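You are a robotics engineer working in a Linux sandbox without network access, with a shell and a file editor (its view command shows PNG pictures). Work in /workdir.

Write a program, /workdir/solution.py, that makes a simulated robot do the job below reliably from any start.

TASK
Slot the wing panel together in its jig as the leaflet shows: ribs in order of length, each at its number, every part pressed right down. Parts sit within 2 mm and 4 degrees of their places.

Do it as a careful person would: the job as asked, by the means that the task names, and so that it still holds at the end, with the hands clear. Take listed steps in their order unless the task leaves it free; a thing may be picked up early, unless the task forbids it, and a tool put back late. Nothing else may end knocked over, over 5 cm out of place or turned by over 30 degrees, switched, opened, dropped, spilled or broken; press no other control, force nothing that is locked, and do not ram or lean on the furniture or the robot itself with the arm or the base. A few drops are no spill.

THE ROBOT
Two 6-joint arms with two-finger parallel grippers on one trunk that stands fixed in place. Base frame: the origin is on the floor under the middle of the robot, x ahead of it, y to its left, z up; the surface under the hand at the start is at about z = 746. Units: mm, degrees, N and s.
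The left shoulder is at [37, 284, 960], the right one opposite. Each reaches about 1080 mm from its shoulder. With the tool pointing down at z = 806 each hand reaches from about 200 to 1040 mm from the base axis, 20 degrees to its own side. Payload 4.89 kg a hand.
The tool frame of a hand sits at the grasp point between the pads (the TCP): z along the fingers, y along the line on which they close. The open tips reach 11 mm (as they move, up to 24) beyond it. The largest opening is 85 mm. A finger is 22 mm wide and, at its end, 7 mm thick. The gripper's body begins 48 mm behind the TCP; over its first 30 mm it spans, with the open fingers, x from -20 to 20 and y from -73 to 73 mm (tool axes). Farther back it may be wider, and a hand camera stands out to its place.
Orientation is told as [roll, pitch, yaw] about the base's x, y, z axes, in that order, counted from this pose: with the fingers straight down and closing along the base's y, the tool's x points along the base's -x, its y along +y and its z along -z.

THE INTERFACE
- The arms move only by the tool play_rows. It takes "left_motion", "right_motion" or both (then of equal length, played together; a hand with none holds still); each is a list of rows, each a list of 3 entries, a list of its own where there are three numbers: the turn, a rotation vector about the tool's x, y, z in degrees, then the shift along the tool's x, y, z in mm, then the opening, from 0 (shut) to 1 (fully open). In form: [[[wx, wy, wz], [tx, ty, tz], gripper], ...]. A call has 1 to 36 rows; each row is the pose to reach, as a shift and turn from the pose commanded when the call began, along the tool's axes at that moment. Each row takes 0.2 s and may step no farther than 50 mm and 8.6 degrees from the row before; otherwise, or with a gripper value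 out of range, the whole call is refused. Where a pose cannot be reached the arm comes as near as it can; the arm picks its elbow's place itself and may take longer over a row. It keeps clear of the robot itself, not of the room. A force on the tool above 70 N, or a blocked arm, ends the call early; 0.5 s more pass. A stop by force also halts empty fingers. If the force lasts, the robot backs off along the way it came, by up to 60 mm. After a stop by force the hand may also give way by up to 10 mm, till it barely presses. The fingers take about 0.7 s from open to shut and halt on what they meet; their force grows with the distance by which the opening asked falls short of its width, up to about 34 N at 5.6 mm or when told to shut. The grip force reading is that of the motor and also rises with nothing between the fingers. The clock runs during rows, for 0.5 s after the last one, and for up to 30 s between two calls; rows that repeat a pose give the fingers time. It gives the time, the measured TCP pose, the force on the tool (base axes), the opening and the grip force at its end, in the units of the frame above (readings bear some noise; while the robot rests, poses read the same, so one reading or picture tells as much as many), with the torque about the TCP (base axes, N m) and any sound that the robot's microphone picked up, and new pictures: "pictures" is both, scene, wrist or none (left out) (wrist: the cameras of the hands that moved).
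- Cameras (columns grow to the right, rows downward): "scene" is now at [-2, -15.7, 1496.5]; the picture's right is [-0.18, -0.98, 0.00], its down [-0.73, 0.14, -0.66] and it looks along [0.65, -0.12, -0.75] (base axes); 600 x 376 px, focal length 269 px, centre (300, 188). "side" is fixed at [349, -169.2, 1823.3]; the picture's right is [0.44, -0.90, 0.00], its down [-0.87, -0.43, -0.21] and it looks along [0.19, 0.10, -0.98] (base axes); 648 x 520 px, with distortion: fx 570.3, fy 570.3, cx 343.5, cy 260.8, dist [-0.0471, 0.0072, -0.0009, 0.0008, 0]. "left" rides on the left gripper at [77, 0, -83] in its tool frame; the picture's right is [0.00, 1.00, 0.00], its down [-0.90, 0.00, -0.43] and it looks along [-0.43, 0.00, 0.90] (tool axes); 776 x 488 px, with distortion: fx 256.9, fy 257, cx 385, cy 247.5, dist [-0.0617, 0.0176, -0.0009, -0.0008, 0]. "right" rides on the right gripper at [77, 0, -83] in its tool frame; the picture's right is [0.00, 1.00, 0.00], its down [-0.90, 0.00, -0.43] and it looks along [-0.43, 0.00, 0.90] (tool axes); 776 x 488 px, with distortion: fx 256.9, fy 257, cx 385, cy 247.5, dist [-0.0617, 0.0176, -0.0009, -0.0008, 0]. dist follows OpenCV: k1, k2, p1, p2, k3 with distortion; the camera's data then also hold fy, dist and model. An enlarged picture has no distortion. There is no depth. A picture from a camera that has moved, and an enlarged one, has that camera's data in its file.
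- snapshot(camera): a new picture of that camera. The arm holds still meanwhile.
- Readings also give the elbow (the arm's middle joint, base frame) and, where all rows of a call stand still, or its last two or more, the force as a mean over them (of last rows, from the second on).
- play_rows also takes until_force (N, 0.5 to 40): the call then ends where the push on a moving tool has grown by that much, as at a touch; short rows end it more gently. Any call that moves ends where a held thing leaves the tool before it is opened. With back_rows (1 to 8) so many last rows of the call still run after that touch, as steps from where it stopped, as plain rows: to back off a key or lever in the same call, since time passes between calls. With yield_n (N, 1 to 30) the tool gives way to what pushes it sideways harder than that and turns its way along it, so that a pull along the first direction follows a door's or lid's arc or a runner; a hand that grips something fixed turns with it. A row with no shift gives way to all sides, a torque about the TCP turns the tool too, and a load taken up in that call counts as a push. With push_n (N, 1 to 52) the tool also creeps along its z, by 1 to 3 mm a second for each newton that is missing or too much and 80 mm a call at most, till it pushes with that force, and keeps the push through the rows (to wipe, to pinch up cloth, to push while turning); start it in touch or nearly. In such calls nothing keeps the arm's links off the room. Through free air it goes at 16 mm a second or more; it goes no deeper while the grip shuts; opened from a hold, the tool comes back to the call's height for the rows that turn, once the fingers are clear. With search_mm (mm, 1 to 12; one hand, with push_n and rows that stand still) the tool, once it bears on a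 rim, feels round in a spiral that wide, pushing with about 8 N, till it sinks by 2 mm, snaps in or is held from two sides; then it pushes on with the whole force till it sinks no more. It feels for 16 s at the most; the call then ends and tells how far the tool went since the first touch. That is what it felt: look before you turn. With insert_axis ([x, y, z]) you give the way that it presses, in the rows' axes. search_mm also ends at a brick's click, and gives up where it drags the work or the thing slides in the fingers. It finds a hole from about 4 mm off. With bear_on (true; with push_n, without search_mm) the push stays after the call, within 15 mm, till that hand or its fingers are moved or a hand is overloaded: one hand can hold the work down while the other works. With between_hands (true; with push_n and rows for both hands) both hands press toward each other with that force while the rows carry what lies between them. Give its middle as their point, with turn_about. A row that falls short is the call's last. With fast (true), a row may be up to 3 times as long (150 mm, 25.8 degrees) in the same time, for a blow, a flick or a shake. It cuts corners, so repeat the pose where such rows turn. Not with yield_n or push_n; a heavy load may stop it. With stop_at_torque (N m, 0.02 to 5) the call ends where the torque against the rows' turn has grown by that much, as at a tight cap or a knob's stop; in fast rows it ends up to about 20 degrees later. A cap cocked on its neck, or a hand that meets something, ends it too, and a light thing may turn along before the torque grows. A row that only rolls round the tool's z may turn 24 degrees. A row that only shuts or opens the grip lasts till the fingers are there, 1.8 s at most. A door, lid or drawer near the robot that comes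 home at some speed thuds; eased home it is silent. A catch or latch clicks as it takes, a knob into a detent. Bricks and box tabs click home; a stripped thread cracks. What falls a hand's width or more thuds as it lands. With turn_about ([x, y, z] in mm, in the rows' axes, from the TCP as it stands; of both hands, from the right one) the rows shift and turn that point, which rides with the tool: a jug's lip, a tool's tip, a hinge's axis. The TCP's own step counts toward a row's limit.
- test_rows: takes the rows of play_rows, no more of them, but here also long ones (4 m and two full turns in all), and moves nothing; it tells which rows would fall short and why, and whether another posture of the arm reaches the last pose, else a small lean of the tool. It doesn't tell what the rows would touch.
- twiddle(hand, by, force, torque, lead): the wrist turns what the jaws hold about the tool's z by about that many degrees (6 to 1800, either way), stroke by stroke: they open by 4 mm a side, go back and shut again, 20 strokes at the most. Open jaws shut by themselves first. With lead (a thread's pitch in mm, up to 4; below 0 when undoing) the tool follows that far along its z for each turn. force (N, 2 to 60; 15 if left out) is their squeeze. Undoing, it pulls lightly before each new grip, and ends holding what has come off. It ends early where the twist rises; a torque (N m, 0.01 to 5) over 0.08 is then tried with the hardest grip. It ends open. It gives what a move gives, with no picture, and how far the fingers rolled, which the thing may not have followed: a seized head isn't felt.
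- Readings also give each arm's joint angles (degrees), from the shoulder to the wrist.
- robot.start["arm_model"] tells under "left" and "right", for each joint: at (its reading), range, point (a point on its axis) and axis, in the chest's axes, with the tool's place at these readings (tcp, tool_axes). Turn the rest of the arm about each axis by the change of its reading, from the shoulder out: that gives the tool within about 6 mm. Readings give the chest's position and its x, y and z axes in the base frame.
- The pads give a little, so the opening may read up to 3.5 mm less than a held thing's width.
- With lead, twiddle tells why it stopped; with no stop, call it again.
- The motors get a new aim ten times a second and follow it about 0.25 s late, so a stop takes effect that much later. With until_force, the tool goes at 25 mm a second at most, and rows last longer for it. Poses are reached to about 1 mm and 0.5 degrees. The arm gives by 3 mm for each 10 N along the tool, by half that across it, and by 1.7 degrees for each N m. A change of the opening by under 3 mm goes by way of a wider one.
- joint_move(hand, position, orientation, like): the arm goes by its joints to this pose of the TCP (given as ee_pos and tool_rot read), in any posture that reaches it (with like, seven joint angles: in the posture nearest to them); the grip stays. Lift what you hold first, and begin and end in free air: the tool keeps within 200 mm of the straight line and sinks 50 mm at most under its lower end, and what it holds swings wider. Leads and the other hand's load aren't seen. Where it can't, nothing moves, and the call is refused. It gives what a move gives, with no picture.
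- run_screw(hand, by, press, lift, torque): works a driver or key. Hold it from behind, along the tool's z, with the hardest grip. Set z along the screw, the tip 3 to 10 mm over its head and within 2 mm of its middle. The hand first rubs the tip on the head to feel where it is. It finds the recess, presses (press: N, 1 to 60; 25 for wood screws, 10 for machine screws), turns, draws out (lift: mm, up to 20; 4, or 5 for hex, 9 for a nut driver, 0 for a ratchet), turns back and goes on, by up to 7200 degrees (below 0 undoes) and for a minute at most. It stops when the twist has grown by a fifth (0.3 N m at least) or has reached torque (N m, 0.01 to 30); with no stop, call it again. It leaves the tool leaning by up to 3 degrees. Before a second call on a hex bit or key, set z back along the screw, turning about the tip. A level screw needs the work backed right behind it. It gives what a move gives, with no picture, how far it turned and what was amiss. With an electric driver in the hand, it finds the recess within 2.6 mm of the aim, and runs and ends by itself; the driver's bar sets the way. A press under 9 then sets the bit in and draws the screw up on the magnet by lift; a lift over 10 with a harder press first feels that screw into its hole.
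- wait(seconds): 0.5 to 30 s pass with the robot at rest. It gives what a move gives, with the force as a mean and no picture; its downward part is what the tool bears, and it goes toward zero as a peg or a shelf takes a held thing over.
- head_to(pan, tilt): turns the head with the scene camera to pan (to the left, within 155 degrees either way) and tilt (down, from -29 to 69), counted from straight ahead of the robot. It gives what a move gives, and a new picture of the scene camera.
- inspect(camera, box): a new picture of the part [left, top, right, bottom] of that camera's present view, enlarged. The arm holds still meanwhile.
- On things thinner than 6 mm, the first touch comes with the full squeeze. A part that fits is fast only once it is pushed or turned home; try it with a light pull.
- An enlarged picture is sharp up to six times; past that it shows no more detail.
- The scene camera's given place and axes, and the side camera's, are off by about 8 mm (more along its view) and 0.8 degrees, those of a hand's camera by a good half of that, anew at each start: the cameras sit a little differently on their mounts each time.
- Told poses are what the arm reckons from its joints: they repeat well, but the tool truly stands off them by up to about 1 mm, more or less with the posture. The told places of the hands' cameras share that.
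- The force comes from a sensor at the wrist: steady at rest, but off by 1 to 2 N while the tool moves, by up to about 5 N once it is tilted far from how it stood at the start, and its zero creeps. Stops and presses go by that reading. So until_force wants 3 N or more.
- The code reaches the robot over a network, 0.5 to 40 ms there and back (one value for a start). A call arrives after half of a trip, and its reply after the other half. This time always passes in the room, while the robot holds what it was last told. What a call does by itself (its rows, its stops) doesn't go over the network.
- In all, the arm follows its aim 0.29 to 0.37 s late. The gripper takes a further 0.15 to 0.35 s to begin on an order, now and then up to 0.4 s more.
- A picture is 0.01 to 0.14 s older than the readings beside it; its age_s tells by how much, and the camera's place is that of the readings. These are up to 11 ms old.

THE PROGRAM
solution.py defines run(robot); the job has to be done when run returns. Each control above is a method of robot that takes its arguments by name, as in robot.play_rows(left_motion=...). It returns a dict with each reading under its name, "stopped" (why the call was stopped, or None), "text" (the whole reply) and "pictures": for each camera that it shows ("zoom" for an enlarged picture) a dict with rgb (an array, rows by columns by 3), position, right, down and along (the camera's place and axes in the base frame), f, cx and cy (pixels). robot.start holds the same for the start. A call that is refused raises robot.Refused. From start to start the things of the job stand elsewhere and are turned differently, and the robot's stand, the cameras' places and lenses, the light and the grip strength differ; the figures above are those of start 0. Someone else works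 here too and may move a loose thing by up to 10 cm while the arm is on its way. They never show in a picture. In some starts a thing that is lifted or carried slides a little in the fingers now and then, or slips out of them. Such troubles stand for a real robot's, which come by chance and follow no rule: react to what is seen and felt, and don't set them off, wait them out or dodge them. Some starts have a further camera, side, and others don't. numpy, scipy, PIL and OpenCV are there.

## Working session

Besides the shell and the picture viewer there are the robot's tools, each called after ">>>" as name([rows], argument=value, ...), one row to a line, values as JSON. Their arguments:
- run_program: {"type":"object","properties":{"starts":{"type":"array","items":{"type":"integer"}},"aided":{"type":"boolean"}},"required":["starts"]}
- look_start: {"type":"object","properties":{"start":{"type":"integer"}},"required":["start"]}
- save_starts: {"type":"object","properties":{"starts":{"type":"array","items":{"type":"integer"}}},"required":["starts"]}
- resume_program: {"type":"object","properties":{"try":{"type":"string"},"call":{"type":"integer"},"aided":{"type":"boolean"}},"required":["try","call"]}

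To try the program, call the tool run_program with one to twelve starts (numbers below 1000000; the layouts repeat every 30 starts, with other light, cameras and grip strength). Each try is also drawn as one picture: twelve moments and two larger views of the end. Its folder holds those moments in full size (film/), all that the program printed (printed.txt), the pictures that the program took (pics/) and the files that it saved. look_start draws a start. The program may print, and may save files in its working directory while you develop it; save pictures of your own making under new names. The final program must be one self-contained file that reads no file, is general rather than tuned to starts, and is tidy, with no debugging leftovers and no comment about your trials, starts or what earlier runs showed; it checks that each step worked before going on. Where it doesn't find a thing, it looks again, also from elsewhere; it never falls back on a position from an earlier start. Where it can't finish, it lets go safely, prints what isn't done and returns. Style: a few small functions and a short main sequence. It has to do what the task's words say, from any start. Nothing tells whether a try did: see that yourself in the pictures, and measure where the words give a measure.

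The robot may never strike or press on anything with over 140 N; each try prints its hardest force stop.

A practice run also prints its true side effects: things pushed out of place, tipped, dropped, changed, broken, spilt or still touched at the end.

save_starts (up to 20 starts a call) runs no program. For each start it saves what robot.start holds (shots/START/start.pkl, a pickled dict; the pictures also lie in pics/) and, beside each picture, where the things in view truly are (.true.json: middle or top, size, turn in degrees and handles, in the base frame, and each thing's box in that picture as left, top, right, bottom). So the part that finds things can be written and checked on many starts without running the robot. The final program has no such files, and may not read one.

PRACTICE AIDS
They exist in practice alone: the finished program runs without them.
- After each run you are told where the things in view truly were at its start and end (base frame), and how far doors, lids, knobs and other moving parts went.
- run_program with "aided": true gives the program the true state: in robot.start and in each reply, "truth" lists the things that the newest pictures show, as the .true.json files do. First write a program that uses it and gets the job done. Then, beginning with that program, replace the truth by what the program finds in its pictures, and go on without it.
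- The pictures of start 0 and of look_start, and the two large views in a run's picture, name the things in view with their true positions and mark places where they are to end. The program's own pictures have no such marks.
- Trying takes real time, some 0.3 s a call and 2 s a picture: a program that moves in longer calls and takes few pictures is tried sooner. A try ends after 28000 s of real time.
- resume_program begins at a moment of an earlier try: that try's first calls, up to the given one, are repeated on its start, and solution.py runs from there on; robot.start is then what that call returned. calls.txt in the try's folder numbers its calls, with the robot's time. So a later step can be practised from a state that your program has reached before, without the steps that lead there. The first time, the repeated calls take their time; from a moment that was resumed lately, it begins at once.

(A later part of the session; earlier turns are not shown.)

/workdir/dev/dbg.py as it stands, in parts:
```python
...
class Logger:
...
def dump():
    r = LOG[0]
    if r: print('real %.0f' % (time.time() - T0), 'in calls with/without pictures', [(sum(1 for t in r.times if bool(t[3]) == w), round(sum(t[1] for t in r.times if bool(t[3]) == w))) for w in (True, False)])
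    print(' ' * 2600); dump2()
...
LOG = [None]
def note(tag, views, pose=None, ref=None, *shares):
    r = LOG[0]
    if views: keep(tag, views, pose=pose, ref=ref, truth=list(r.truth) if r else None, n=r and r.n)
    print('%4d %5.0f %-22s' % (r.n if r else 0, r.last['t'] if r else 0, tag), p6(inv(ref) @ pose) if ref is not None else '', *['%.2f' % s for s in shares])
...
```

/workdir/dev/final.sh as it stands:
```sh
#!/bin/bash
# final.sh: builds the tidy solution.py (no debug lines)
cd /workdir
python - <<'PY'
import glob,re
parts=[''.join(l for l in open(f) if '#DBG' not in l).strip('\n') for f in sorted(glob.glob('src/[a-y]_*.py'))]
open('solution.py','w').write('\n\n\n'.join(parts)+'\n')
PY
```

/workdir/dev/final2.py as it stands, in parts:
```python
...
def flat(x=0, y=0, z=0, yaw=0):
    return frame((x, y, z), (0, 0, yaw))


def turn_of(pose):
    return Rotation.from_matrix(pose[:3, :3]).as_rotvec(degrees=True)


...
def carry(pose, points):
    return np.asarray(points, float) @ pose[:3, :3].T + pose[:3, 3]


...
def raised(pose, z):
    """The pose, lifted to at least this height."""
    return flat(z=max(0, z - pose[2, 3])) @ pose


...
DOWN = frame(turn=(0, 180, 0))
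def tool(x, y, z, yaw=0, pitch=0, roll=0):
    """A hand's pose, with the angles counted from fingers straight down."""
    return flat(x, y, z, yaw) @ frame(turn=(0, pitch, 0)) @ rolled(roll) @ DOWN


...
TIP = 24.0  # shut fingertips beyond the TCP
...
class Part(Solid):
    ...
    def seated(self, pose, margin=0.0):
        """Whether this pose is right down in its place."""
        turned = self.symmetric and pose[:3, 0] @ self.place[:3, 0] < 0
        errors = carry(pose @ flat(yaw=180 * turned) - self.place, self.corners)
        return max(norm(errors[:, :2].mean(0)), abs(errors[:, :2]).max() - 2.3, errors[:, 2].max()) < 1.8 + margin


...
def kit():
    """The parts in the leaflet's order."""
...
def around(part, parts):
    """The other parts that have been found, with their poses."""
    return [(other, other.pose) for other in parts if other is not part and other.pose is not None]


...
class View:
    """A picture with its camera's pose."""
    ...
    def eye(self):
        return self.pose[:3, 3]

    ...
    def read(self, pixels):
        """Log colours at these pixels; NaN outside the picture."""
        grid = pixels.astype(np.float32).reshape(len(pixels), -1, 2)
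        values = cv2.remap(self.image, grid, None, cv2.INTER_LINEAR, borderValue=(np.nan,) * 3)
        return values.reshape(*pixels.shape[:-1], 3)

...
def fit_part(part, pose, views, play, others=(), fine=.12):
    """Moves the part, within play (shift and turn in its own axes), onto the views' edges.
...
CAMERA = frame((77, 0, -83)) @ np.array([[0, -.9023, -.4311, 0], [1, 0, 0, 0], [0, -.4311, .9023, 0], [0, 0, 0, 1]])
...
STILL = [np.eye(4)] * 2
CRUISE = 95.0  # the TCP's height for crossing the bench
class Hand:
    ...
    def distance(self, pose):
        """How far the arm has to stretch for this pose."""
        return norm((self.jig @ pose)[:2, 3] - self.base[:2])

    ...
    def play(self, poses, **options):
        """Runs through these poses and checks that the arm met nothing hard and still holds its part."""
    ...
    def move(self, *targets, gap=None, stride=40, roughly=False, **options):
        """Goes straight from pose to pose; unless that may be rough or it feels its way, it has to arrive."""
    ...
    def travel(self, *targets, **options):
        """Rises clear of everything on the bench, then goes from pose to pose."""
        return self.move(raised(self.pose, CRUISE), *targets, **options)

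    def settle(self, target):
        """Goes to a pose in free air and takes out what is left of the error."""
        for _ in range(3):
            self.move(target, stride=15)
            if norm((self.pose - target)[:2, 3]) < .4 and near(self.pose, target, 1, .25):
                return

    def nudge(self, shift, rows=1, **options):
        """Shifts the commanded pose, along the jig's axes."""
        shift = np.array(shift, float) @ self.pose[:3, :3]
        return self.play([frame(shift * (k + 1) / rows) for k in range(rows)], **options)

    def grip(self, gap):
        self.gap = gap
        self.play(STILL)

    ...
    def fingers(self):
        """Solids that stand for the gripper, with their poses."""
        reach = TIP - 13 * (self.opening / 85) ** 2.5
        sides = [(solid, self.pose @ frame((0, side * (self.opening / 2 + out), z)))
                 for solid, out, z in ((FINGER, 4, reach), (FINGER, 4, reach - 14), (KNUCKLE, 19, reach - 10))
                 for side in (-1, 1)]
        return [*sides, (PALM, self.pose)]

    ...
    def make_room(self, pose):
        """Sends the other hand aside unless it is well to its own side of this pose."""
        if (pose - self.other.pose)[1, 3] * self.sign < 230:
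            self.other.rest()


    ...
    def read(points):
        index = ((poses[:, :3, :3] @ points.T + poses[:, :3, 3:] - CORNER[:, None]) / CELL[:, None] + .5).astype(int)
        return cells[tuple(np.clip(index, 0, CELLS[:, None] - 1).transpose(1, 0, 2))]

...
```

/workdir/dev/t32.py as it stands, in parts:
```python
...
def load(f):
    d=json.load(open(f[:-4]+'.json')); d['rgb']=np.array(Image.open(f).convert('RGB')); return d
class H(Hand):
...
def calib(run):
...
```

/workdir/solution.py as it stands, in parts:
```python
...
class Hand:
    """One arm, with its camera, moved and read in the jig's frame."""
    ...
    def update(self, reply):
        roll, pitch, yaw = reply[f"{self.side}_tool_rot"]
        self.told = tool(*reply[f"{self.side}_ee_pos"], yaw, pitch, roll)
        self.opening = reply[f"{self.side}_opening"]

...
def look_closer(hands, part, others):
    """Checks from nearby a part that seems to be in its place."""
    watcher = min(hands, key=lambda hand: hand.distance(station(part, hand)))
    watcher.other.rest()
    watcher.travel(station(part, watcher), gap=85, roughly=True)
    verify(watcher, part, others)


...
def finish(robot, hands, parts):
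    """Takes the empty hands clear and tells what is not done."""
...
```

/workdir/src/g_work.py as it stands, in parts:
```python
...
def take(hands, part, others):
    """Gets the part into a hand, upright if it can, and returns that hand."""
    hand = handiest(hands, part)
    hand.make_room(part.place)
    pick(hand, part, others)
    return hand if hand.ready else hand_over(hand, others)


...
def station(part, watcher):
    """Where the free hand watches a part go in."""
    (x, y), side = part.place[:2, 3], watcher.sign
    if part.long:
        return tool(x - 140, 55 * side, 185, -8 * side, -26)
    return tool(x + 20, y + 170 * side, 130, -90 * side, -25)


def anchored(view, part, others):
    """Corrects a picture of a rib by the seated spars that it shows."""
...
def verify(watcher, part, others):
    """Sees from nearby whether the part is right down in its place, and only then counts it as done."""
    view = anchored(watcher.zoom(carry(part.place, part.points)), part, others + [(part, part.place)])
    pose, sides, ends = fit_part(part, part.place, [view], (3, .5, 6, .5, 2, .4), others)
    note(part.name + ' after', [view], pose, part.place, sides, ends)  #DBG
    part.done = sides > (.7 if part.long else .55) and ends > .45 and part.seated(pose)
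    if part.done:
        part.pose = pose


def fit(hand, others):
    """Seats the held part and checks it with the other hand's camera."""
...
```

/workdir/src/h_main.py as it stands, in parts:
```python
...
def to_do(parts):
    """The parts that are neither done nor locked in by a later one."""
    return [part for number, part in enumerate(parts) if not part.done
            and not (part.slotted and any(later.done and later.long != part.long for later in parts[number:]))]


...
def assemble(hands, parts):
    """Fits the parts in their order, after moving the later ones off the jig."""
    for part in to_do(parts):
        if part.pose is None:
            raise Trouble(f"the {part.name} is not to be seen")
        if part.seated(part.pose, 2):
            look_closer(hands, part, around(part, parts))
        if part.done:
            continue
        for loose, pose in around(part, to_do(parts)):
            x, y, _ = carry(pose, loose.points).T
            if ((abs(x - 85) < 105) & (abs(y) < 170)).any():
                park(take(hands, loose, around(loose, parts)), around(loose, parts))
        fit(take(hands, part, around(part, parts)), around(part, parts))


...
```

```bash
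cd /workdir && cat > dev/t37.py <<'E'
exec(open('/workdir/dev/t32.py').read().split('def one')[0])
def one(run):
    cal=calib(run); parts=kit(); rows=[]; cand=[]
    fs=sorted(glob.glob(run+'/pics/*_zoom.png'))[10:]
    num=lambda f:int(os.path.basename(f)[:3])
    nums={num(f) for f in fs}
    for f in fs:
        d=json.load(open(f[:-4]+'.json'))
        if num(f)+1 in nums or num(f)-1 in nums: continue
        for side,(jig,mount,_) in cal.items():
            h=H(side); h.jig=jig; h.mount=mount
            for k,p in enumerate(parts):
                if not p.long and norm((jig@station(p,h)@CAMERA)[:3,3]-d['position'])<3:
                    v=View(load(f)); v.pose=inv(jig)@v.told@mount
                    h.told=v.told@inv(CAMERA); o=H('left'); o.jig=np.eye(4); o.opening=10.; o.told=flat(z=40)@p.place@flat(1,0,8+TIP)@DOWN
                    first=not any(r[2]==p.name for r in rows)
                    v.blinds=h.fingers()+(o.fingers() if first else [])
                    others=[(q,q.place) for q in parts[:k]]
                    v=anchored(v,p,others+[(p,p.place)])
                    pose,s,e=fit_part(p,p.place,[v],(3,.5,6,.5,2,.4),others)
                    rows.append((f,side,p.name,first,s,e,p.seated(pose),inv(p.place)@pose,v.pose,[b for _,b in v.blinds]))
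    return rows
if __name__=='__main__':
    runs=sorted(glob.glob('runs/046_*')+glob.glob('runs/047_*'))
    with Pool(6) as P: R=sum(P.map(one,runs),[])
    pickle.dump(R,open('dev/t37.pkl','wb')); print(len(R))
    for f,side,n,first,s,e,ok,d,*_ in R:
        if s<.68 or e<.5 or not ok or not first: print(f[9:27],side[0],n,first,'%.2f %.2f'%(s,e),ok,d[:3,3].round(1),turn_of(d).round(1))
    G=pickle.load(open('dev/t34.pkl','rb'))
    for n in ('main spar','rear spar','leading edge','trailing edge','top spar'): print(n,sorted(r[3] for r in G if r[2]==n and r[7])[:5])
E
time OMP_NUM_THREADS=1 python dev/t37.py
```

```text
219
start301/pics/363_ r rib 8 False 0.73 0.61 True [-0.1 -0.3  0.1] [ 0.1 -0.2  0.3]
start306/pics/318_ r rib 7 False 0.86 0.74 True [-0.3 -0.4 -0. ] [0.2 0.2 0.3]
start314/pics/327_ l rib 8 True 0.66 0.73 True [-0.2 -0.1 -0.4] [ 0.1  0.9 -0. ]
start398/pics/464_ r rib 8 False 0.81 0.84 True [-0.2 -0.1  0.3] [ 0.2  0.1 -0.1]
start557/pics/326_ r rib 7 False 0.92 0.52 True [-0.3  0.1  0.7] [-0.1 -0.2  0.1]
main spar [0.94, 0.95, 0.95, 0.95, 0.95]
rear spar [0.94, 0.95, 0.96, 0.96, 0.96]
leading edge [0.85, 0.85, 0.88, 0.89, 0.9]
trailing edge [0.88, 0.9, 0.91, 0.92, 0.92]
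top spar [0.94, 0.95, 0.95, 0.96, 0.97]
real	3m33.924s
user	5m10.342s
sys	0m27.325s
```

```bash
cd /workdir && python - <<'E'
import re
g=open('src/g_work.py').read()
old="    part.done = sides > (.7 if part.long else .55) and ends > .45 and part.seated(pose)\n"
new="    part.done = (sides > .78 if part.long else sides > .6 and ends > .45) and part.seated(pose)\n"
assert old in g; g=g.replace(old,new)
g=g.rstrip('\n')+'''


def press_again(hands, strip):
    """Presses a fitted strip down with the shut fingers, between two ribs."""
    hand = min(hands, key=lambda hand: hand.distance(strip.place))
    over = tool(*carry(strip.place, [strip.grip[0], 0, strip.height + TIP + 8]))
    hand.make_room(over)
    hand.travel(raised(over, CRUISE), gap=0)
    hand.settle(over)
    hand.nudge((0, 0, -10), 5, until_force=4)
    note(strip.name + ' touch', [], hand.pose, over)  #DBG
    hand.play(STILL * 2, push_n=15)
    note(strip.name + ' again', [], hand.pose, over)  #DBG
    hand.move(raised(hand.pose, CRUISE), stride=15)
'''
open('src/g_work.py','w').write(g)
h=open('src/h_main.py').read()
old='''        fit(take(hands, part, around(part, parts)), around(part, parts))
'''
assert old in h
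h=h.replace(old,old+"    press_again(hands, parts[2])  # the ribs' noses can cock the leading edge\n")
open('src/h_main.py','w').write(h)
E
cat dev/build.sh; tail -30 runs/042_start74/printed.txt | cut -c1-130 | grep -v '^ *$'; tail -3 runs/042_start74/calls.txt
```

```text
#!/bin/bash
# build.sh [extra files]: concatenates src into solution.py (lib.py is the same, for offline use)
cd /workdir; cat src/[a-y]_*.py > dev/lib.py; cat dev/lib.py "$@" > solution.py
 337   686 rib 9 held             [ 0.24  0.21 -1.81 -0.25 -0.04  0.24] 0.81 0.85
 341   692 rib 9 down             [-0.22 -0.31  8.49  0.25 -0.04 -0.25]
 342   700 rib 9 search           [ 1.08 -0.33 -0.51  0.05 -0.04 -0.15]
 343   702 rib 9 press            [ 1.18 -0.33 -0.71  0.05 -0.04 -0.15]
 346   705 rib 9 after            [ 0.8   0.17  0.7  -0.25  0.05 -0.28] 0.86 0.78
 349   713 top spar look          [ 0.2  -0.23  0.    0.    0.   -0.  ] 0.91 1.00
 351   715 top spar look          [-0.   0.4  0.   0.   0.  -0. ] 0.98 1.00
 352   717 top spar reach         [ 0.29  0.42 -0.38 -0.   -0.   -0.28] 7.82 4.00 19.00
 358   728 top spar held          [ 0.37  0.37  1.06 -0.35 -0.07  0.14] 0.96 1.00
   ways [1.46, 1.22]
 362   734 top spar down          [ 0.65 -0.64  1.    0.25 -0.27  0.05]
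 366   739 top spar press         [ 0.55 -0.48  0.79  0.15 -0.27  0.05]
 369   743 top spar after         [ 0.65 -0.47  1.11 -0.3  -0.12  0.12] 0.96 0.87
 385   773 main spar check        [-0.5   0.1  -0.97  1.57  0.22 -0.14] 0.89 0.60
 385   773 rear spar check        [ 0.31 -1.35 -0.7  -4.69  0.05 -0.06] 0.69 0.61
 385   773 leading edge check     [-0.33  1.55  1.07  0.69 -0.16  0.05] 0.67 0.52
 385   773 trailing edge check    [-0.24 -0.58 -0.33 -1.31 -0.01  0.13] 0.41 0.59
 385   773 rib 1 check            [ 1.46  1.08 -0.83  1.5   0.06  0.1 ] 0.76 0.69
 385   773 rib 2 check            [ 0.52  0.66 -0.24  0.44  0.08 -0.05] 0.87 0.78
 385   773 rib 3 check            [ 0.77  0.54 -0.32  0.24  0.38 -0.1 ] 0.80 0.71
 385   773 rib 4 check            [ 0.34  0.34  0.   -0.2   0.05  0.06] 0.78 0.74
 385   773 rib 5 check            [ 0.34  0.45 -0.2   1.09  0.28 -0.16] 0.78 0.58
 385   773 rib 6 check            [ 0.47  0.27 -0.88  0.62  0.07  0.46] 0.77 0.76
 385   773 rib 7 check            [ 0.65 -0.4   0.4  -0.92 -1.4   0.04] 0.81 0.66
 385   773 rib 8 check            [ 0.5   0.02  0.21 -0.29 -1.08  0.11] 0.78 0.73
 385   773 rib 9 check            [-0.02 -0.08 -0.2   0.27 -0.24  0.51] 0.77 0.64
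 385   773 top spar check         [ 0.02 -0.99 -1.37 -1.6   0.19 -0.23] 0.79 0.66
The wing panel is together.
real 1460 in calls with/without pictures [(111, 173), (275, 970)]
384 773.4 s play_rows
385 773.4 s inspect
386 780.6 s play_rows
```

```bash
cd /workdir && cat > dev/mkpress.py <<'E'
import pickle,base64,sys
L=pickle.load(open('/workdir/runs/'+sys.argv[1]+'/views.pkl','rb'))
hands=[e for e in L if e['tag']=='hands'][0]['hands']
blob=base64.b64encode(pickle.dumps((hands,pickle.load(open('/workdir/shots/0/start.pkl','rb'))['arm_model']))).decode()
open('/workdir/dev/res.py','w').write(f'''
import base64
_H,_A=pickle.loads(base64.b64decode("{blob}"))
def run(robot):
    robot = LOG[0] = Logger(robot)
    robot.start=dict(robot.start,arm_model=_A,pictures={{s:robot.r.snapshot(camera=s)["pictures"][s] for s in ("left","right")}}); robot.start.setdefault("chest position",[0,0,960])
    hands=[Hand(robot,s,np.eye(4)) for s in ("left","right")]
    for h,o,d in zip(hands,hands[::-1],_H): h.other=o; h.__dict__.update(d); h.calibrated=True; h.gap=min(85,h.opening)
    parts=kit()
    for p in parts: p.pose,p.done=p.place,True
    def show():
        look_closer(hands,parts[2],around(parts[2],parts))
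        print(parts[2].done,[(t['name'][:7],t['centre'],t['tilt'],t['foot_top_z']) for t in robot.truth if t['tilt'] or 'leading' in t['name']])
    show(); press_again(hands,parts[2]); show()
    finish(robot,hands,parts)
''')
E
python dev/mkpress.py 042_start74 && dev/build.sh dev/dbg.py dev/res.py && python -c "import ast;ast.parse(open('solution.py').read())"
```

```text
(no output)
```

>>> resume_program(try="042_start74", call=369, aided=true)

```text
start 74: the program crashed; ended at 752 s after 5 calls; force stops 0; side effects: none; picture: runs/048_start74/film.png
truly, at the start (base frame, mm): wing rib middle [709.0, 263.0, 766.0], turned -90.0 degrees; wing rib middle [691.0, 236.0, 764.0], turned -90.0 degrees; wing rib middle [722.0, 209.0, 767.0], turned -90.0 degrees; wing rib middle [700.0, 182.0, 765.0], turned -90.0 degrees; wing rib middle [686.0, 155.0, 763.0], turned -90.0 degrees; wing rib middle [713.0, 128.0, 766.0], turned -90.0 degrees; wing rib middle [695.0, 101.0, 764.0], turned -90.0 degrees; wing rib middle [717.0, 74.0, 767.0], turned -90.0 degrees; wing rib middle [704.0, 47.0, 765.0], turned -90.0 degrees; main spar middle [760.0, -412.0, 761.0], turned 0.0 degrees; rear spar middle [663.0, -207.0, 758.0], turned 164.0 degrees; top spar middle [760.0, -474.0, 762.0], turned 0.0 degrees; leading edge strip middle [760.0, -507.0, 758.0], turned 0.0 degrees; trailing edge strip middle [760.0, -546.0, 756.0], turned 0.0 degrees; yellow video lead middle [686.0, 369.0, 743.0]; yellow video plug middle [779.0, 345.0, 746.0], turned -90.0 degrees
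truly, at the end (base frame, mm): wing rib middle [713.0, -142.0, 765.0], turned -90.0 degrees; wing rib middle [695.0, -294.0, 764.0], turned -90.0 degrees; wing rib middle [726.0, -28.0, 767.0], turned -90.0 degrees; wing rib middle [704.0, -218.0, 765.0], turned -90.0 degrees; wing rib middle [690.0, -332.0, 763.0], turned -90.0 degrees; wing rib middle [717.0, -104.0, 766.0], turned -90.0 degrees; wing rib middle [699.0, -256.0, 764.0], turned -90.0 degrees; wing rib middle [722.0, -66.0, 767.0], turned -90.0 degrees; wing rib middle [708.0, -180.0, 765.0], turned -90.0 degrees; main spar middle [664.0, -180.0, 761.0], turned 90.0 degrees; rear spar middle [710.0, -180.0, 758.0], turned -90.0 degrees; top spar middle [687.0, -180.0, 773.0], turned -90.0 degrees; leading edge strip middle [634.0, -180.0, 759.0], turned -90.0 degrees; trailing edge strip middle [784.0, -180.0, 756.0], turned -103.0 degrees; red power lead middle [658.0, 525.0, 742.0]; yellow video lead middle [686.0, 369.0, 743.0]
   3   752 leading edge after     [-0.14  0.45  0.   -0.4   0.    0.04] 1.00 0.28
Traceback (most recent call last):
  File "solution.py", line 1390, in run
    show(); press_again(hands,parts[2]); show()
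    ~~~~^^
  File "solution.py", line 1389, in show
    print(parts[2].done,[(t['name'][:7],t['centre'],t['tilt'],t['foot_top_z']) for t in robot.truth if t['tilt'] or 'leading' in t['name']])
                                                                                                       ~^^^^^^^^
KeyError: 'tilt'
```

```bash
cd /workdir && sed -i "s/if t\['tilt'\] or/if t.get('tilt') or/" dev/mkpress.py && python dev/mkpress.py 042_start74 && dev/build.sh dev/dbg.py dev/res.py; sed -n 255,290p runs/047_start398/calls.txt | tr '\n' ';'
```

```text
255 514.3 s play_rows;256 517.9 s play_rows;257 517.9 s inspect;258 520.2 s play_rows;259 520.2 s inspect;260 522.5 s play_rows;261 522.5 s inspect;262 525.9 s play_rows;263 525.9 s inspect;264 528.2 s play_rows;265 528.2 s inspect;266 530.5 s play_rows;267 530.5 s inspect;268 534.6 s play_rows;269 537.9 s play_rows;270 537.9 s inspect;271 540.6 s play_rows;272 540.7 s inspect;273 570.6 s play_rows;274 570.6 s inspect;275 573.8 s play_rows;276 575.7 s play_rows;277 575.7 s inspect;278 579.9 s play_rows;279 579.9 s inspect;280 583.8 s play_rows;281 583.8 s inspect;282 586.1 s play_rows;283 586.1 s inspect;284 588.4 s play_rows;285 588.4 s inspect;286 590.8 s play_rows;287 590.8 s inspect;288 594.5 s play_rows;289 594.5 s inspect;290 596.9 s play_rows;
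```

>>> resume_program(try="042_start74", call=369, aided=true)

```text
start 74: the program ran to its end; ended at 770 s after 15 calls; force stops 0; side effects: none; picture: runs/049_start74/film.png
truly, at the start (base frame, mm): wing rib middle [709.0, 263.0, 766.0], turned -90.0 degrees; wing rib middle [691.0, 236.0, 764.0], turned -90.0 degrees; wing rib middle [722.0, 209.0, 767.0], turned -90.0 degrees; wing rib middle [700.0, 182.0, 765.0], turned -90.0 degrees; wing rib middle [686.0, 155.0, 763.0], turned -90.0 degrees; wing rib middle [713.0, 128.0, 766.0], turned -90.0 degrees; wing rib middle [695.0, 101.0, 764.0], turned -90.0 degrees; wing rib middle [717.0, 74.0, 767.0], turned -90.0 degrees; wing rib middle [704.0, 47.0, 765.0], turned -90.0 degrees; main spar middle [760.0, -412.0, 761.0], turned 0.0 degrees; rear spar middle [663.0, -207.0, 758.0], turned 164.0 degrees; top spar middle [760.0, -474.0, 762.0], turned 0.0 degrees; leading edge strip middle [760.0, -507.0, 758.0], turned 0.0 degrees; trailing edge strip middle [760.0, -546.0, 756.0], turned 0.0 degrees; yellow video lead middle [686.0, 369.0, 743.0]; yellow video plug middle [779.0, 345.0, 746.0], turned -90.0 degrees
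truly, at the end (base frame, mm): wing rib middle [713.0, -142.0, 765.0], turned -90.0 degrees; wing rib middle [695.0, -294.0, 764.0], turned -90.0 degrees; wing rib middle [727.0, -28.0, 767.0], turned -90.0 degrees; wing rib middle [704.0, -218.0, 765.0], turned -90.0 degrees; wing rib middle [690.0, -332.0, 763.0], turned -90.0 degrees; wing rib middle [717.0, -104.0, 766.0], turned -90.0 degrees; wing rib middle [699.0, -256.0, 764.0], turned -90.0 degrees; wing rib middle [722.0, -66.0, 767.0], turned -90.0 degrees; wing rib middle [708.0, -180.0, 765.0], turned -90.0 degrees; main spar middle [664.0, -180.0, 761.0], turned 90.0 degrees; rear spar middle [710.0, -180.0, 758.0], turned -90.0 degrees; top spar middle [687.0, -180.0, 773.0], turned -90.0 degrees; leading edge strip middle [635.0, -180.0, 758.0], turned -90.0 degrees; trailing edge strip middle [784.0, -180.0, 756.0], turned -103.0 degrees; red power lead middle [658.0, 525.0, 742.0]; yellow video lead middle [686.0, 369.0, 743.0]
   3   752 leading edge after     [-0.33  0.4  -0.09 -0.4   0.    0.04] 1.00 0.62
True [('leading', [634.0, -180.0, 759.0], 14, [752.0, 766.0])]
   8   762 leading edge touch     [-0.38 -0.    8.72 -0.   -0.   -0.29]
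   9   763 leading edge again     [-0.48  0.1   9.02 -0.   -0.4  -0.29]
  12   767 leading edge after     [ 0.44  0.42  0.48 -0.05 -0.    0.01] 0.98 0.91
True [('leading', [635.0, -180.0, 758.0], 0, [752.0, 764.0])]
The wing panel is together.
```

```bash
cd /workdir && cat > solution.py <<'E'
def run(robot):
    r = robot.snapshot(camera="right")
    print([(t['name'][:12], t['centre'], t.get('tilt'), t.get('foot_top_z')) for t in r['truth'] if 'edge' in t['name']])
E
```

```text
(no output)
```

>>> resume_program(try="047_start398", call=270, aided=true)

```text
start 398: the program ran to its end; ended at 538 s after 1 calls; force stops 0; side effects: none; picture: runs/050_start398/film.png
truly, at the start (base frame, mm): wing rib middle [609.0, 413.0, 766.0], turned -90.0 degrees; wing rib middle [591.0, 386.0, 764.0], turned -90.0 degrees; wing rib middle [622.0, 359.0, 767.0], turned -90.0 degrees; wing rib middle [600.0, 332.0, 765.0], turned -90.0 degrees; wing rib middle [586.0, 305.0, 763.0], turned -90.0 degrees; wing rib middle [613.0, 278.0, 766.0], turned -90.0 degrees; wing rib middle [595.0, 251.0, 764.0], turned -90.0 degrees; wing rib middle [618.0, 224.0, 767.0], turned -90.0 degrees; wing rib middle [604.0, 197.0, 765.0], turned -90.0 degrees; main spar middle [660.0, -262.0, 761.0], turned 0.0 degrees; rear spar middle [601.0, -470.0, 746.0], turned 177.0 degrees; top spar middle [660.0, -324.0, 762.0], turned 0.0 degrees; leading edge strip middle [660.0, -357.0, 758.0], turned 0.0 degrees; trailing edge strip middle [660.0, -396.0, 756.0], turned 0.0 degrees; yellow video lead middle [586.0, 519.0, 743.0]; yellow video plug middle [679.0, 495.0, 746.0], turned -90.0 degrees
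truly, at the end (base frame, mm): wing rib middle [613.0, 8.0, 766.0], turned -90.0 degrees; wing rib middle [591.0, 386.0, 764.0], turned -90.0 degrees; wing rib middle [626.0, 122.0, 767.0], turned -90.0 degrees; wing rib middle [604.0, -68.0, 765.0], turned -90.0 degrees; wing rib middle [586.0, 305.0, 763.0], turned -90.0 degrees; wing rib middle [617.0, 46.0, 766.0], turned -90.0 degrees; wing rib middle [593.0, 264.0, 760.0], turned 83.0 degrees; wing rib middle [622.0, 84.0, 767.0], turned -90.0 degrees; wing rib middle [608.0, -30.0, 765.0], turned -90.0 degrees; main spar middle [564.0, -30.0, 761.0], turned -90.0 degrees; rear spar middle [610.0, -30.0, 758.0], turned -90.0 degrees; top spar middle [660.0, -324.0, 762.0], turned 0.0 degrees; leading edge strip middle [534.0, -31.0, 759.0], turned -90.0 degrees; trailing edge strip middle [684.0, -30.0, 756.0], turned -103.0 degrees; yellow video lead middle [586.0, 519.0, 743.0]; red power lead middle [558.0, 675.0, 742.0]
[('leading edge', [534.0, -31.0, 759.0], 16, [752.0, 766.0]), ('trailing edg', [684.0, -30.0, 756.0], 0, [752.0, 760.0])]
```

```bash
cd /workdir && python - <<'E'
g=open('src/g_work.py').read()
old="    part.done = (sides > .78 if part.long else sides > .6 and ends > .45) and part.seated(pose)\n"
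new="    part.done = sides > (.78 if part.long else .6) and ends > .45 and part.seated(pose)\n"
assert old in g; g=g.replace(old,new)
old='''    """Presses a fitted strip down with the shut fingers, between two ribs."""'''
new='''    """Presses the leading edge down with the shut fingers, as the ribs' noses can cock it."""'''
assert old in g; g=g.replace(old,new)
open('src/g_work.py','w').write(g)
h=open('src/h_main.py').read()
h=h.replace("    press_again(hands, parts[2])  # the ribs' noses can cock the leading edge\n","    press_again(hands, leading_edge)\n")
old='''off the jig."""
    for part in to_do(parts):
'''
assert old in h
h=h.replace(old,'''off the jig."""
    leading_edge = next(part for part in parts if part.name == "leading edge")
    for part in to_do(parts):
''')
old='''        if part.seated(part.pose, 2):
'''
assert old in h
h=h.replace(old,old+'''            if part is leading_edge:
                press_again(hands, part)
''')
open('src/h_main.py','w').write(h)
E
cat > dev/mk398.py <<'E'
exec(open('/workdir/dev/t32.py').read().split('def one')[0])
import base64
cal=calib('runs/047_start398'); A=pickle.load(open('/workdir/shots/0/start.pkl','rb'))['arm_model']
H_=[dict(jig=cal[s][0],mount=cal[s][1]) for s in ('left','right')]
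blob=base64.b64encode(pickle.dumps((H_,A))).decode()
open('/workdir/dev/res.py','w').write(f'''
import base64
_H,_A=pickle.loads(base64.b64decode("{blob}")); _kit=kit
def kit():
    parts=_kit()
    for p in parts[:10]: p.pose,p.done=p.place,True
    parts[10].last=flat(46,281,45)
    return parts
def set_up(robot):
    robot.start=dict(robot.start,arm_model=_A,pictures={{s:robot.r.snapshot(camera=s)["pictures"][s] for s in ("left","right")}}); robot.start.setdefault("chest position",[0,0,960])
    hands=[Hand(robot,s,np.eye(4)) for s in ("left","right")]
    for h,o,d in zip(hands,hands[::-1],_H): h.other=o; h.__dict__.update(d); h.calibrated=True; h.gap=min(85,h.opening)
    return hands
''')
E
python dev/mk398.py && dev/build.sh dev/dbg.py dev/res.py && sed -n '/^def assemble/,/^def let_go/p' solution.py
```

```text
Traceback (most recent call last):
  File "/workdir/dev/mk398.py", line 1, in <module>
    exec(open('/workdir/dev/t32.py').read().split('def one')[0])
    ~~~~^^^^^^^^^^^^^^^^^^^^^^^^^^^^^^^^^^^^^^^^^^^^^^^^^^^^^^^^
  File "<string>", line 7, in <module>
NameError: name 'Hand' is not defined
```

>>> resume_program(try="047_start398", call=270, aided=true)

```text
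start 398: the program ran to its end; ended at 538 s after 1 calls; force stops 0; side effects: none; picture: runs/051_start398/film.png
truly, at the start (base frame, mm): wing rib middle [609.0, 413.0, 766.0], turned -90.0 degrees; wing rib middle [591.0, 386.0, 764.0], turned -90.0 degrees; wing rib middle [622.0, 359.0, 767.0], turned -90.0 degrees; wing rib middle [600.0, 332.0, 765.0], turned -90.0 degrees; wing rib middle [586.0, 305.0, 763.0], turned -90.0 degrees; wing rib middle [613.0, 278.0, 766.0], turned -90.0 degrees; wing rib middle [595.0, 251.0, 764.0], turned -90.0 degrees; wing rib middle [618.0, 224.0, 767.0], turned -90.0 degrees; wing rib middle [604.0, 197.0, 765.0], turned -90.0 degrees; main spar middle [660.0, -262.0, 761.0], turned 0.0 degrees; rear spar middle [601.0, -470.0, 746.0], turned 177.0 degrees; top spar middle [660.0, -324.0, 762.0], turned 0.0 degrees; leading edge strip middle [660.0, -357.0, 758.0], turned 0.0 degrees; trailing edge strip middle [660.0, -396.0, 756.0], turned 0.0 degrees; yellow video lead middle [586.0, 519.0, 743.0]; yellow video plug middle [679.0, 495.0, 746.0], turned -90.0 degrees
truly, at the end (base frame, mm): wing rib middle [613.0, 8.0, 766.0], turned -90.0 degrees; wing rib middle [591.0, 386.0, 764.0], turned -90.0 degrees; wing rib middle [626.0, 122.0, 767.0], turned -90.0 degrees; wing rib middle [604.0, -68.0, 765.0], turned -90.0 degrees; wing rib middle [586.0, 305.0, 763.0], turned -90.0 degrees; wing rib middle [617.0, 46.0, 766.0], turned -90.0 degrees; wing rib middle [593.0, 264.0, 760.0], turned 83.0 degrees; wing rib middle [622.0, 84.0, 767.0], turned -90.0 degrees; wing rib middle [608.0, -30.0, 765.0], turned -90.0 degrees; main spar middle [564.0, -30.0, 761.0], turned -90.0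 degrees; rear spar middle [610.0, -30.0, 758.0], turned -90.0 degrees; top spar middle [660.0, -324.0, 762.0], turned 0.0 degrees; leading edge strip middle [534.0, -31.0, 759.0], turned -90.0 degrees; trailing edge strip middle [684.0, -30.0, 756.0], turned -103.0 degrees; yellow video lead middle [586.0, 519.0, 743.0]; red power lead middle [558.0, 675.0, 742.0]
[('leading edge', [534.0, -31.0, 759.0], 16, [752.0, 766.0]), ('trailing edg', [684.0, -30.0, 756.0], 0, [752.0, 760.0])]
```

```bash
cd /workdir && dev/final.sh && python dev/mk398.py && dev/build.sh dev/dbg.py dev/res.py && sed -n '/^def assemble/,/^def let_go/p' solution.py
```

```text
def assemble(hands, parts):
    """Fits the parts in their order, after moving the later ones off the jig."""
    leading_edge = next(part for part in parts if part.name == "leading edge")
    for part in to_do(parts):
        if part.pose is None:
            raise Trouble(f"the {part.name} is not to be seen")
        if part.seated(part.pose, 2):
            if part is leading_edge:
                press_again(hands, part)
            look_closer(hands, part, around(part, parts))
        if part.done:
            continue
        for loose, pose in around(part, to_do(parts)):
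            x, y, _ = carry(pose, loose.points).T
            if ((abs(x - 85) < 105) & (abs(y) < 170)).any():
                park(take(hands, loose, around(loose, parts)), around(loose, parts))
        fit(take(hands, part, around(part, parts)), around(part, parts))
    press_again(hands, leading_edge)


def let_go(hands, parts):
```

>>> resume_program(try="047_start398", call=270, aided=true)

```text
start 398: the program ran to its end; ended at 918 s after 193 calls; force stops 0; side effects: none; picture: runs/052_start398/film.png
truly, at the start (base frame, mm): wing rib middle [609.0, 413.0, 766.0], turned -90.0 degrees; wing rib middle [591.0, 386.0, 764.0], turned -90.0 degrees; wing rib middle [622.0, 359.0, 767.0], turned -90.0 degrees; wing rib middle [600.0, 332.0, 765.0], turned -90.0 degrees; wing rib middle [586.0, 305.0, 763.0], turned -90.0 degrees; wing rib middle [613.0, 278.0, 766.0], turned -90.0 degrees; wing rib middle [595.0, 251.0, 764.0], turned -90.0 degrees; wing rib middle [618.0, 224.0, 767.0], turned -90.0 degrees; wing rib middle [604.0, 197.0, 765.0], turned -90.0 degrees; main spar middle [660.0, -262.0, 761.0], turned 0.0 degrees; rear spar middle [601.0, -470.0, 746.0], turned 177.0 degrees; top spar middle [660.0, -324.0, 762.0], turned 0.0 degrees; leading edge strip middle [660.0, -357.0, 758.0], turned 0.0 degrees; trailing edge strip middle [660.0, -396.0, 756.0], turned 0.0 degrees; yellow video lead middle [586.0, 519.0, 743.0]; yellow video plug middle [679.0, 495.0, 746.0], turned -90.0 degrees
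truly, at the end (base frame, mm): wing rib middle [613.0, 8.0, 765.0], turned -90.0 degrees; wing rib middle [595.0, -144.0, 764.0], turned -90.0 degrees; wing rib middle [627.0, 122.0, 767.0], turned -90.0 degrees; wing rib middle [604.0, -68.0, 765.0], turned -90.0 degrees; wing rib middle [590.0, -182.0, 763.0], turned -90.0 degrees; wing rib middle [618.0, 46.0, 766.0], turned -90.0 degrees; wing rib middle [599.0, -106.0, 764.0], turned -90.0 degrees; wing rib middle [622.0, 84.0, 767.0], turned -90.0 degrees; wing rib middle [608.0, -30.0, 765.0], turned -90.0 degrees; main spar middle [564.0, -30.0, 761.0], turned -90.0 degrees; rear spar middle [610.0, -30.0, 758.0], turned -90.0 degrees; top spar middle [587.0, -30.0, 773.0], turned -90.0 degrees; leading edge strip middle [535.0, -31.0, 758.0], turned -90.0 degrees; trailing edge strip middle [684.0, -30.0, 756.0], turned -103.0 degrees; yellow video lead middle [586.0, 519.0, 743.0]; red power lead middle [558.0, 675.0, 742.0]
```

```bash
cd /workdir && grep 'leading edge\|Looking\|wing panel\|Not in' runs/052_start398/printed.txt | cut -c1-130; dev/final.sh && python dev/lint.py | grep -v 'unused local'; awk 'length>120' solution.py; grep -n 'DBG\|note(\|LOG\|truth\|open(' solution.py; cp solution.py dev/final3.py; diff dev/final2.py solution.py
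```

```text
  14   556 leading edge check     [ -0.1   -0.2    0.48 -10.62  -0.16   0.02] 0.71 0.69
  17   566 leading edge after     [-1.43  0.43 -0.71 -0.4  -0.01 -0.04] 0.99 0.50
Looking again: the rib 7 is not down in its place
  70   688 leading edge check     [ 2.01  0.07 -0.98 -4.46  0.58 -0.09] 0.66 0.49
  73   696 leading edge after     [-1.06  0.4  -0.51 -0.4   0.   -0.12] 0.99 0.41
  78   712 leading edge touch     [-0.75 -0.27  7.94  0.    0.    0.01]
  79   713 leading edge again     [-1.65 -0.26  9.24  0.   -0.3   0.11]
  82   717 leading edge after     [-0.63  0.44 -0.25 -0.1  -0.03 -0.05] 0.99 0.91
 169   878 leading edge touch     [-0.25 -0.07  8.94 -0.   -0.1  -0.19]
 170   879 leading edge again     [-1.25 -0.16  9.04 -0.1  -0.2   0.21]
 185   899 leading edge check     [0.38 0.17 0.08 3.49 0.02 0.07] 0.80 0.80
 188   908 leading edge after     [-0.9   0.45 -0.14  0.05 -0.   -0.12] 0.99 0.81
The wing panel is together.
unused globals set()
unused attrs set()
[(42, 'fit_part'), (23, 'fit_plan'), (22, 'seat'), (22, 'move'), (21, 'hull'), (21, 'guesses'), (20, 'spot_board'), (20, 'seeds'), (20, 'hand_over'), (20, 'candidates'), (19, 'plan_rays'), (19, 'fit')]
118 functions
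1117c1117
<     part.done = sides > (.7 if part.long else .55) and ends > .45 and part.seated(pose)
---
>     part.done = sides > (.78 if part.long else .6) and ends > .45 and part.seated(pose)
1142a1143,1154
> def press_again(hands, strip):
>     """Presses the leading edge down with the shut fingers, as the ribs' noses can cock it."""
>     hand = min(hands, key=lambda hand: hand.distance(strip.place))
>     over = tool(*carry(strip.place, [strip.grip[0], 0, strip.height + TIP + 8]))
>     hand.make_room(over)
>     hand.travel(raised(over, CRUISE), gap=0)
>     hand.settle(over)
>     hand.nudge((0, 0, -10), 5, until_force=4)
>     hand.play(STILL * 2, push_n=15)
>     hand.move(raised(hand.pose, CRUISE), stride=15)
> 
> 
1199a1212
>     leading_edge = next(part for part in parts if part.name == "leading edge")
1203a1217,1218
>             if part is leading_edge:
>                 press_again(hands, part)
1211a1227
>     press_again(hands, leading_edge)
```

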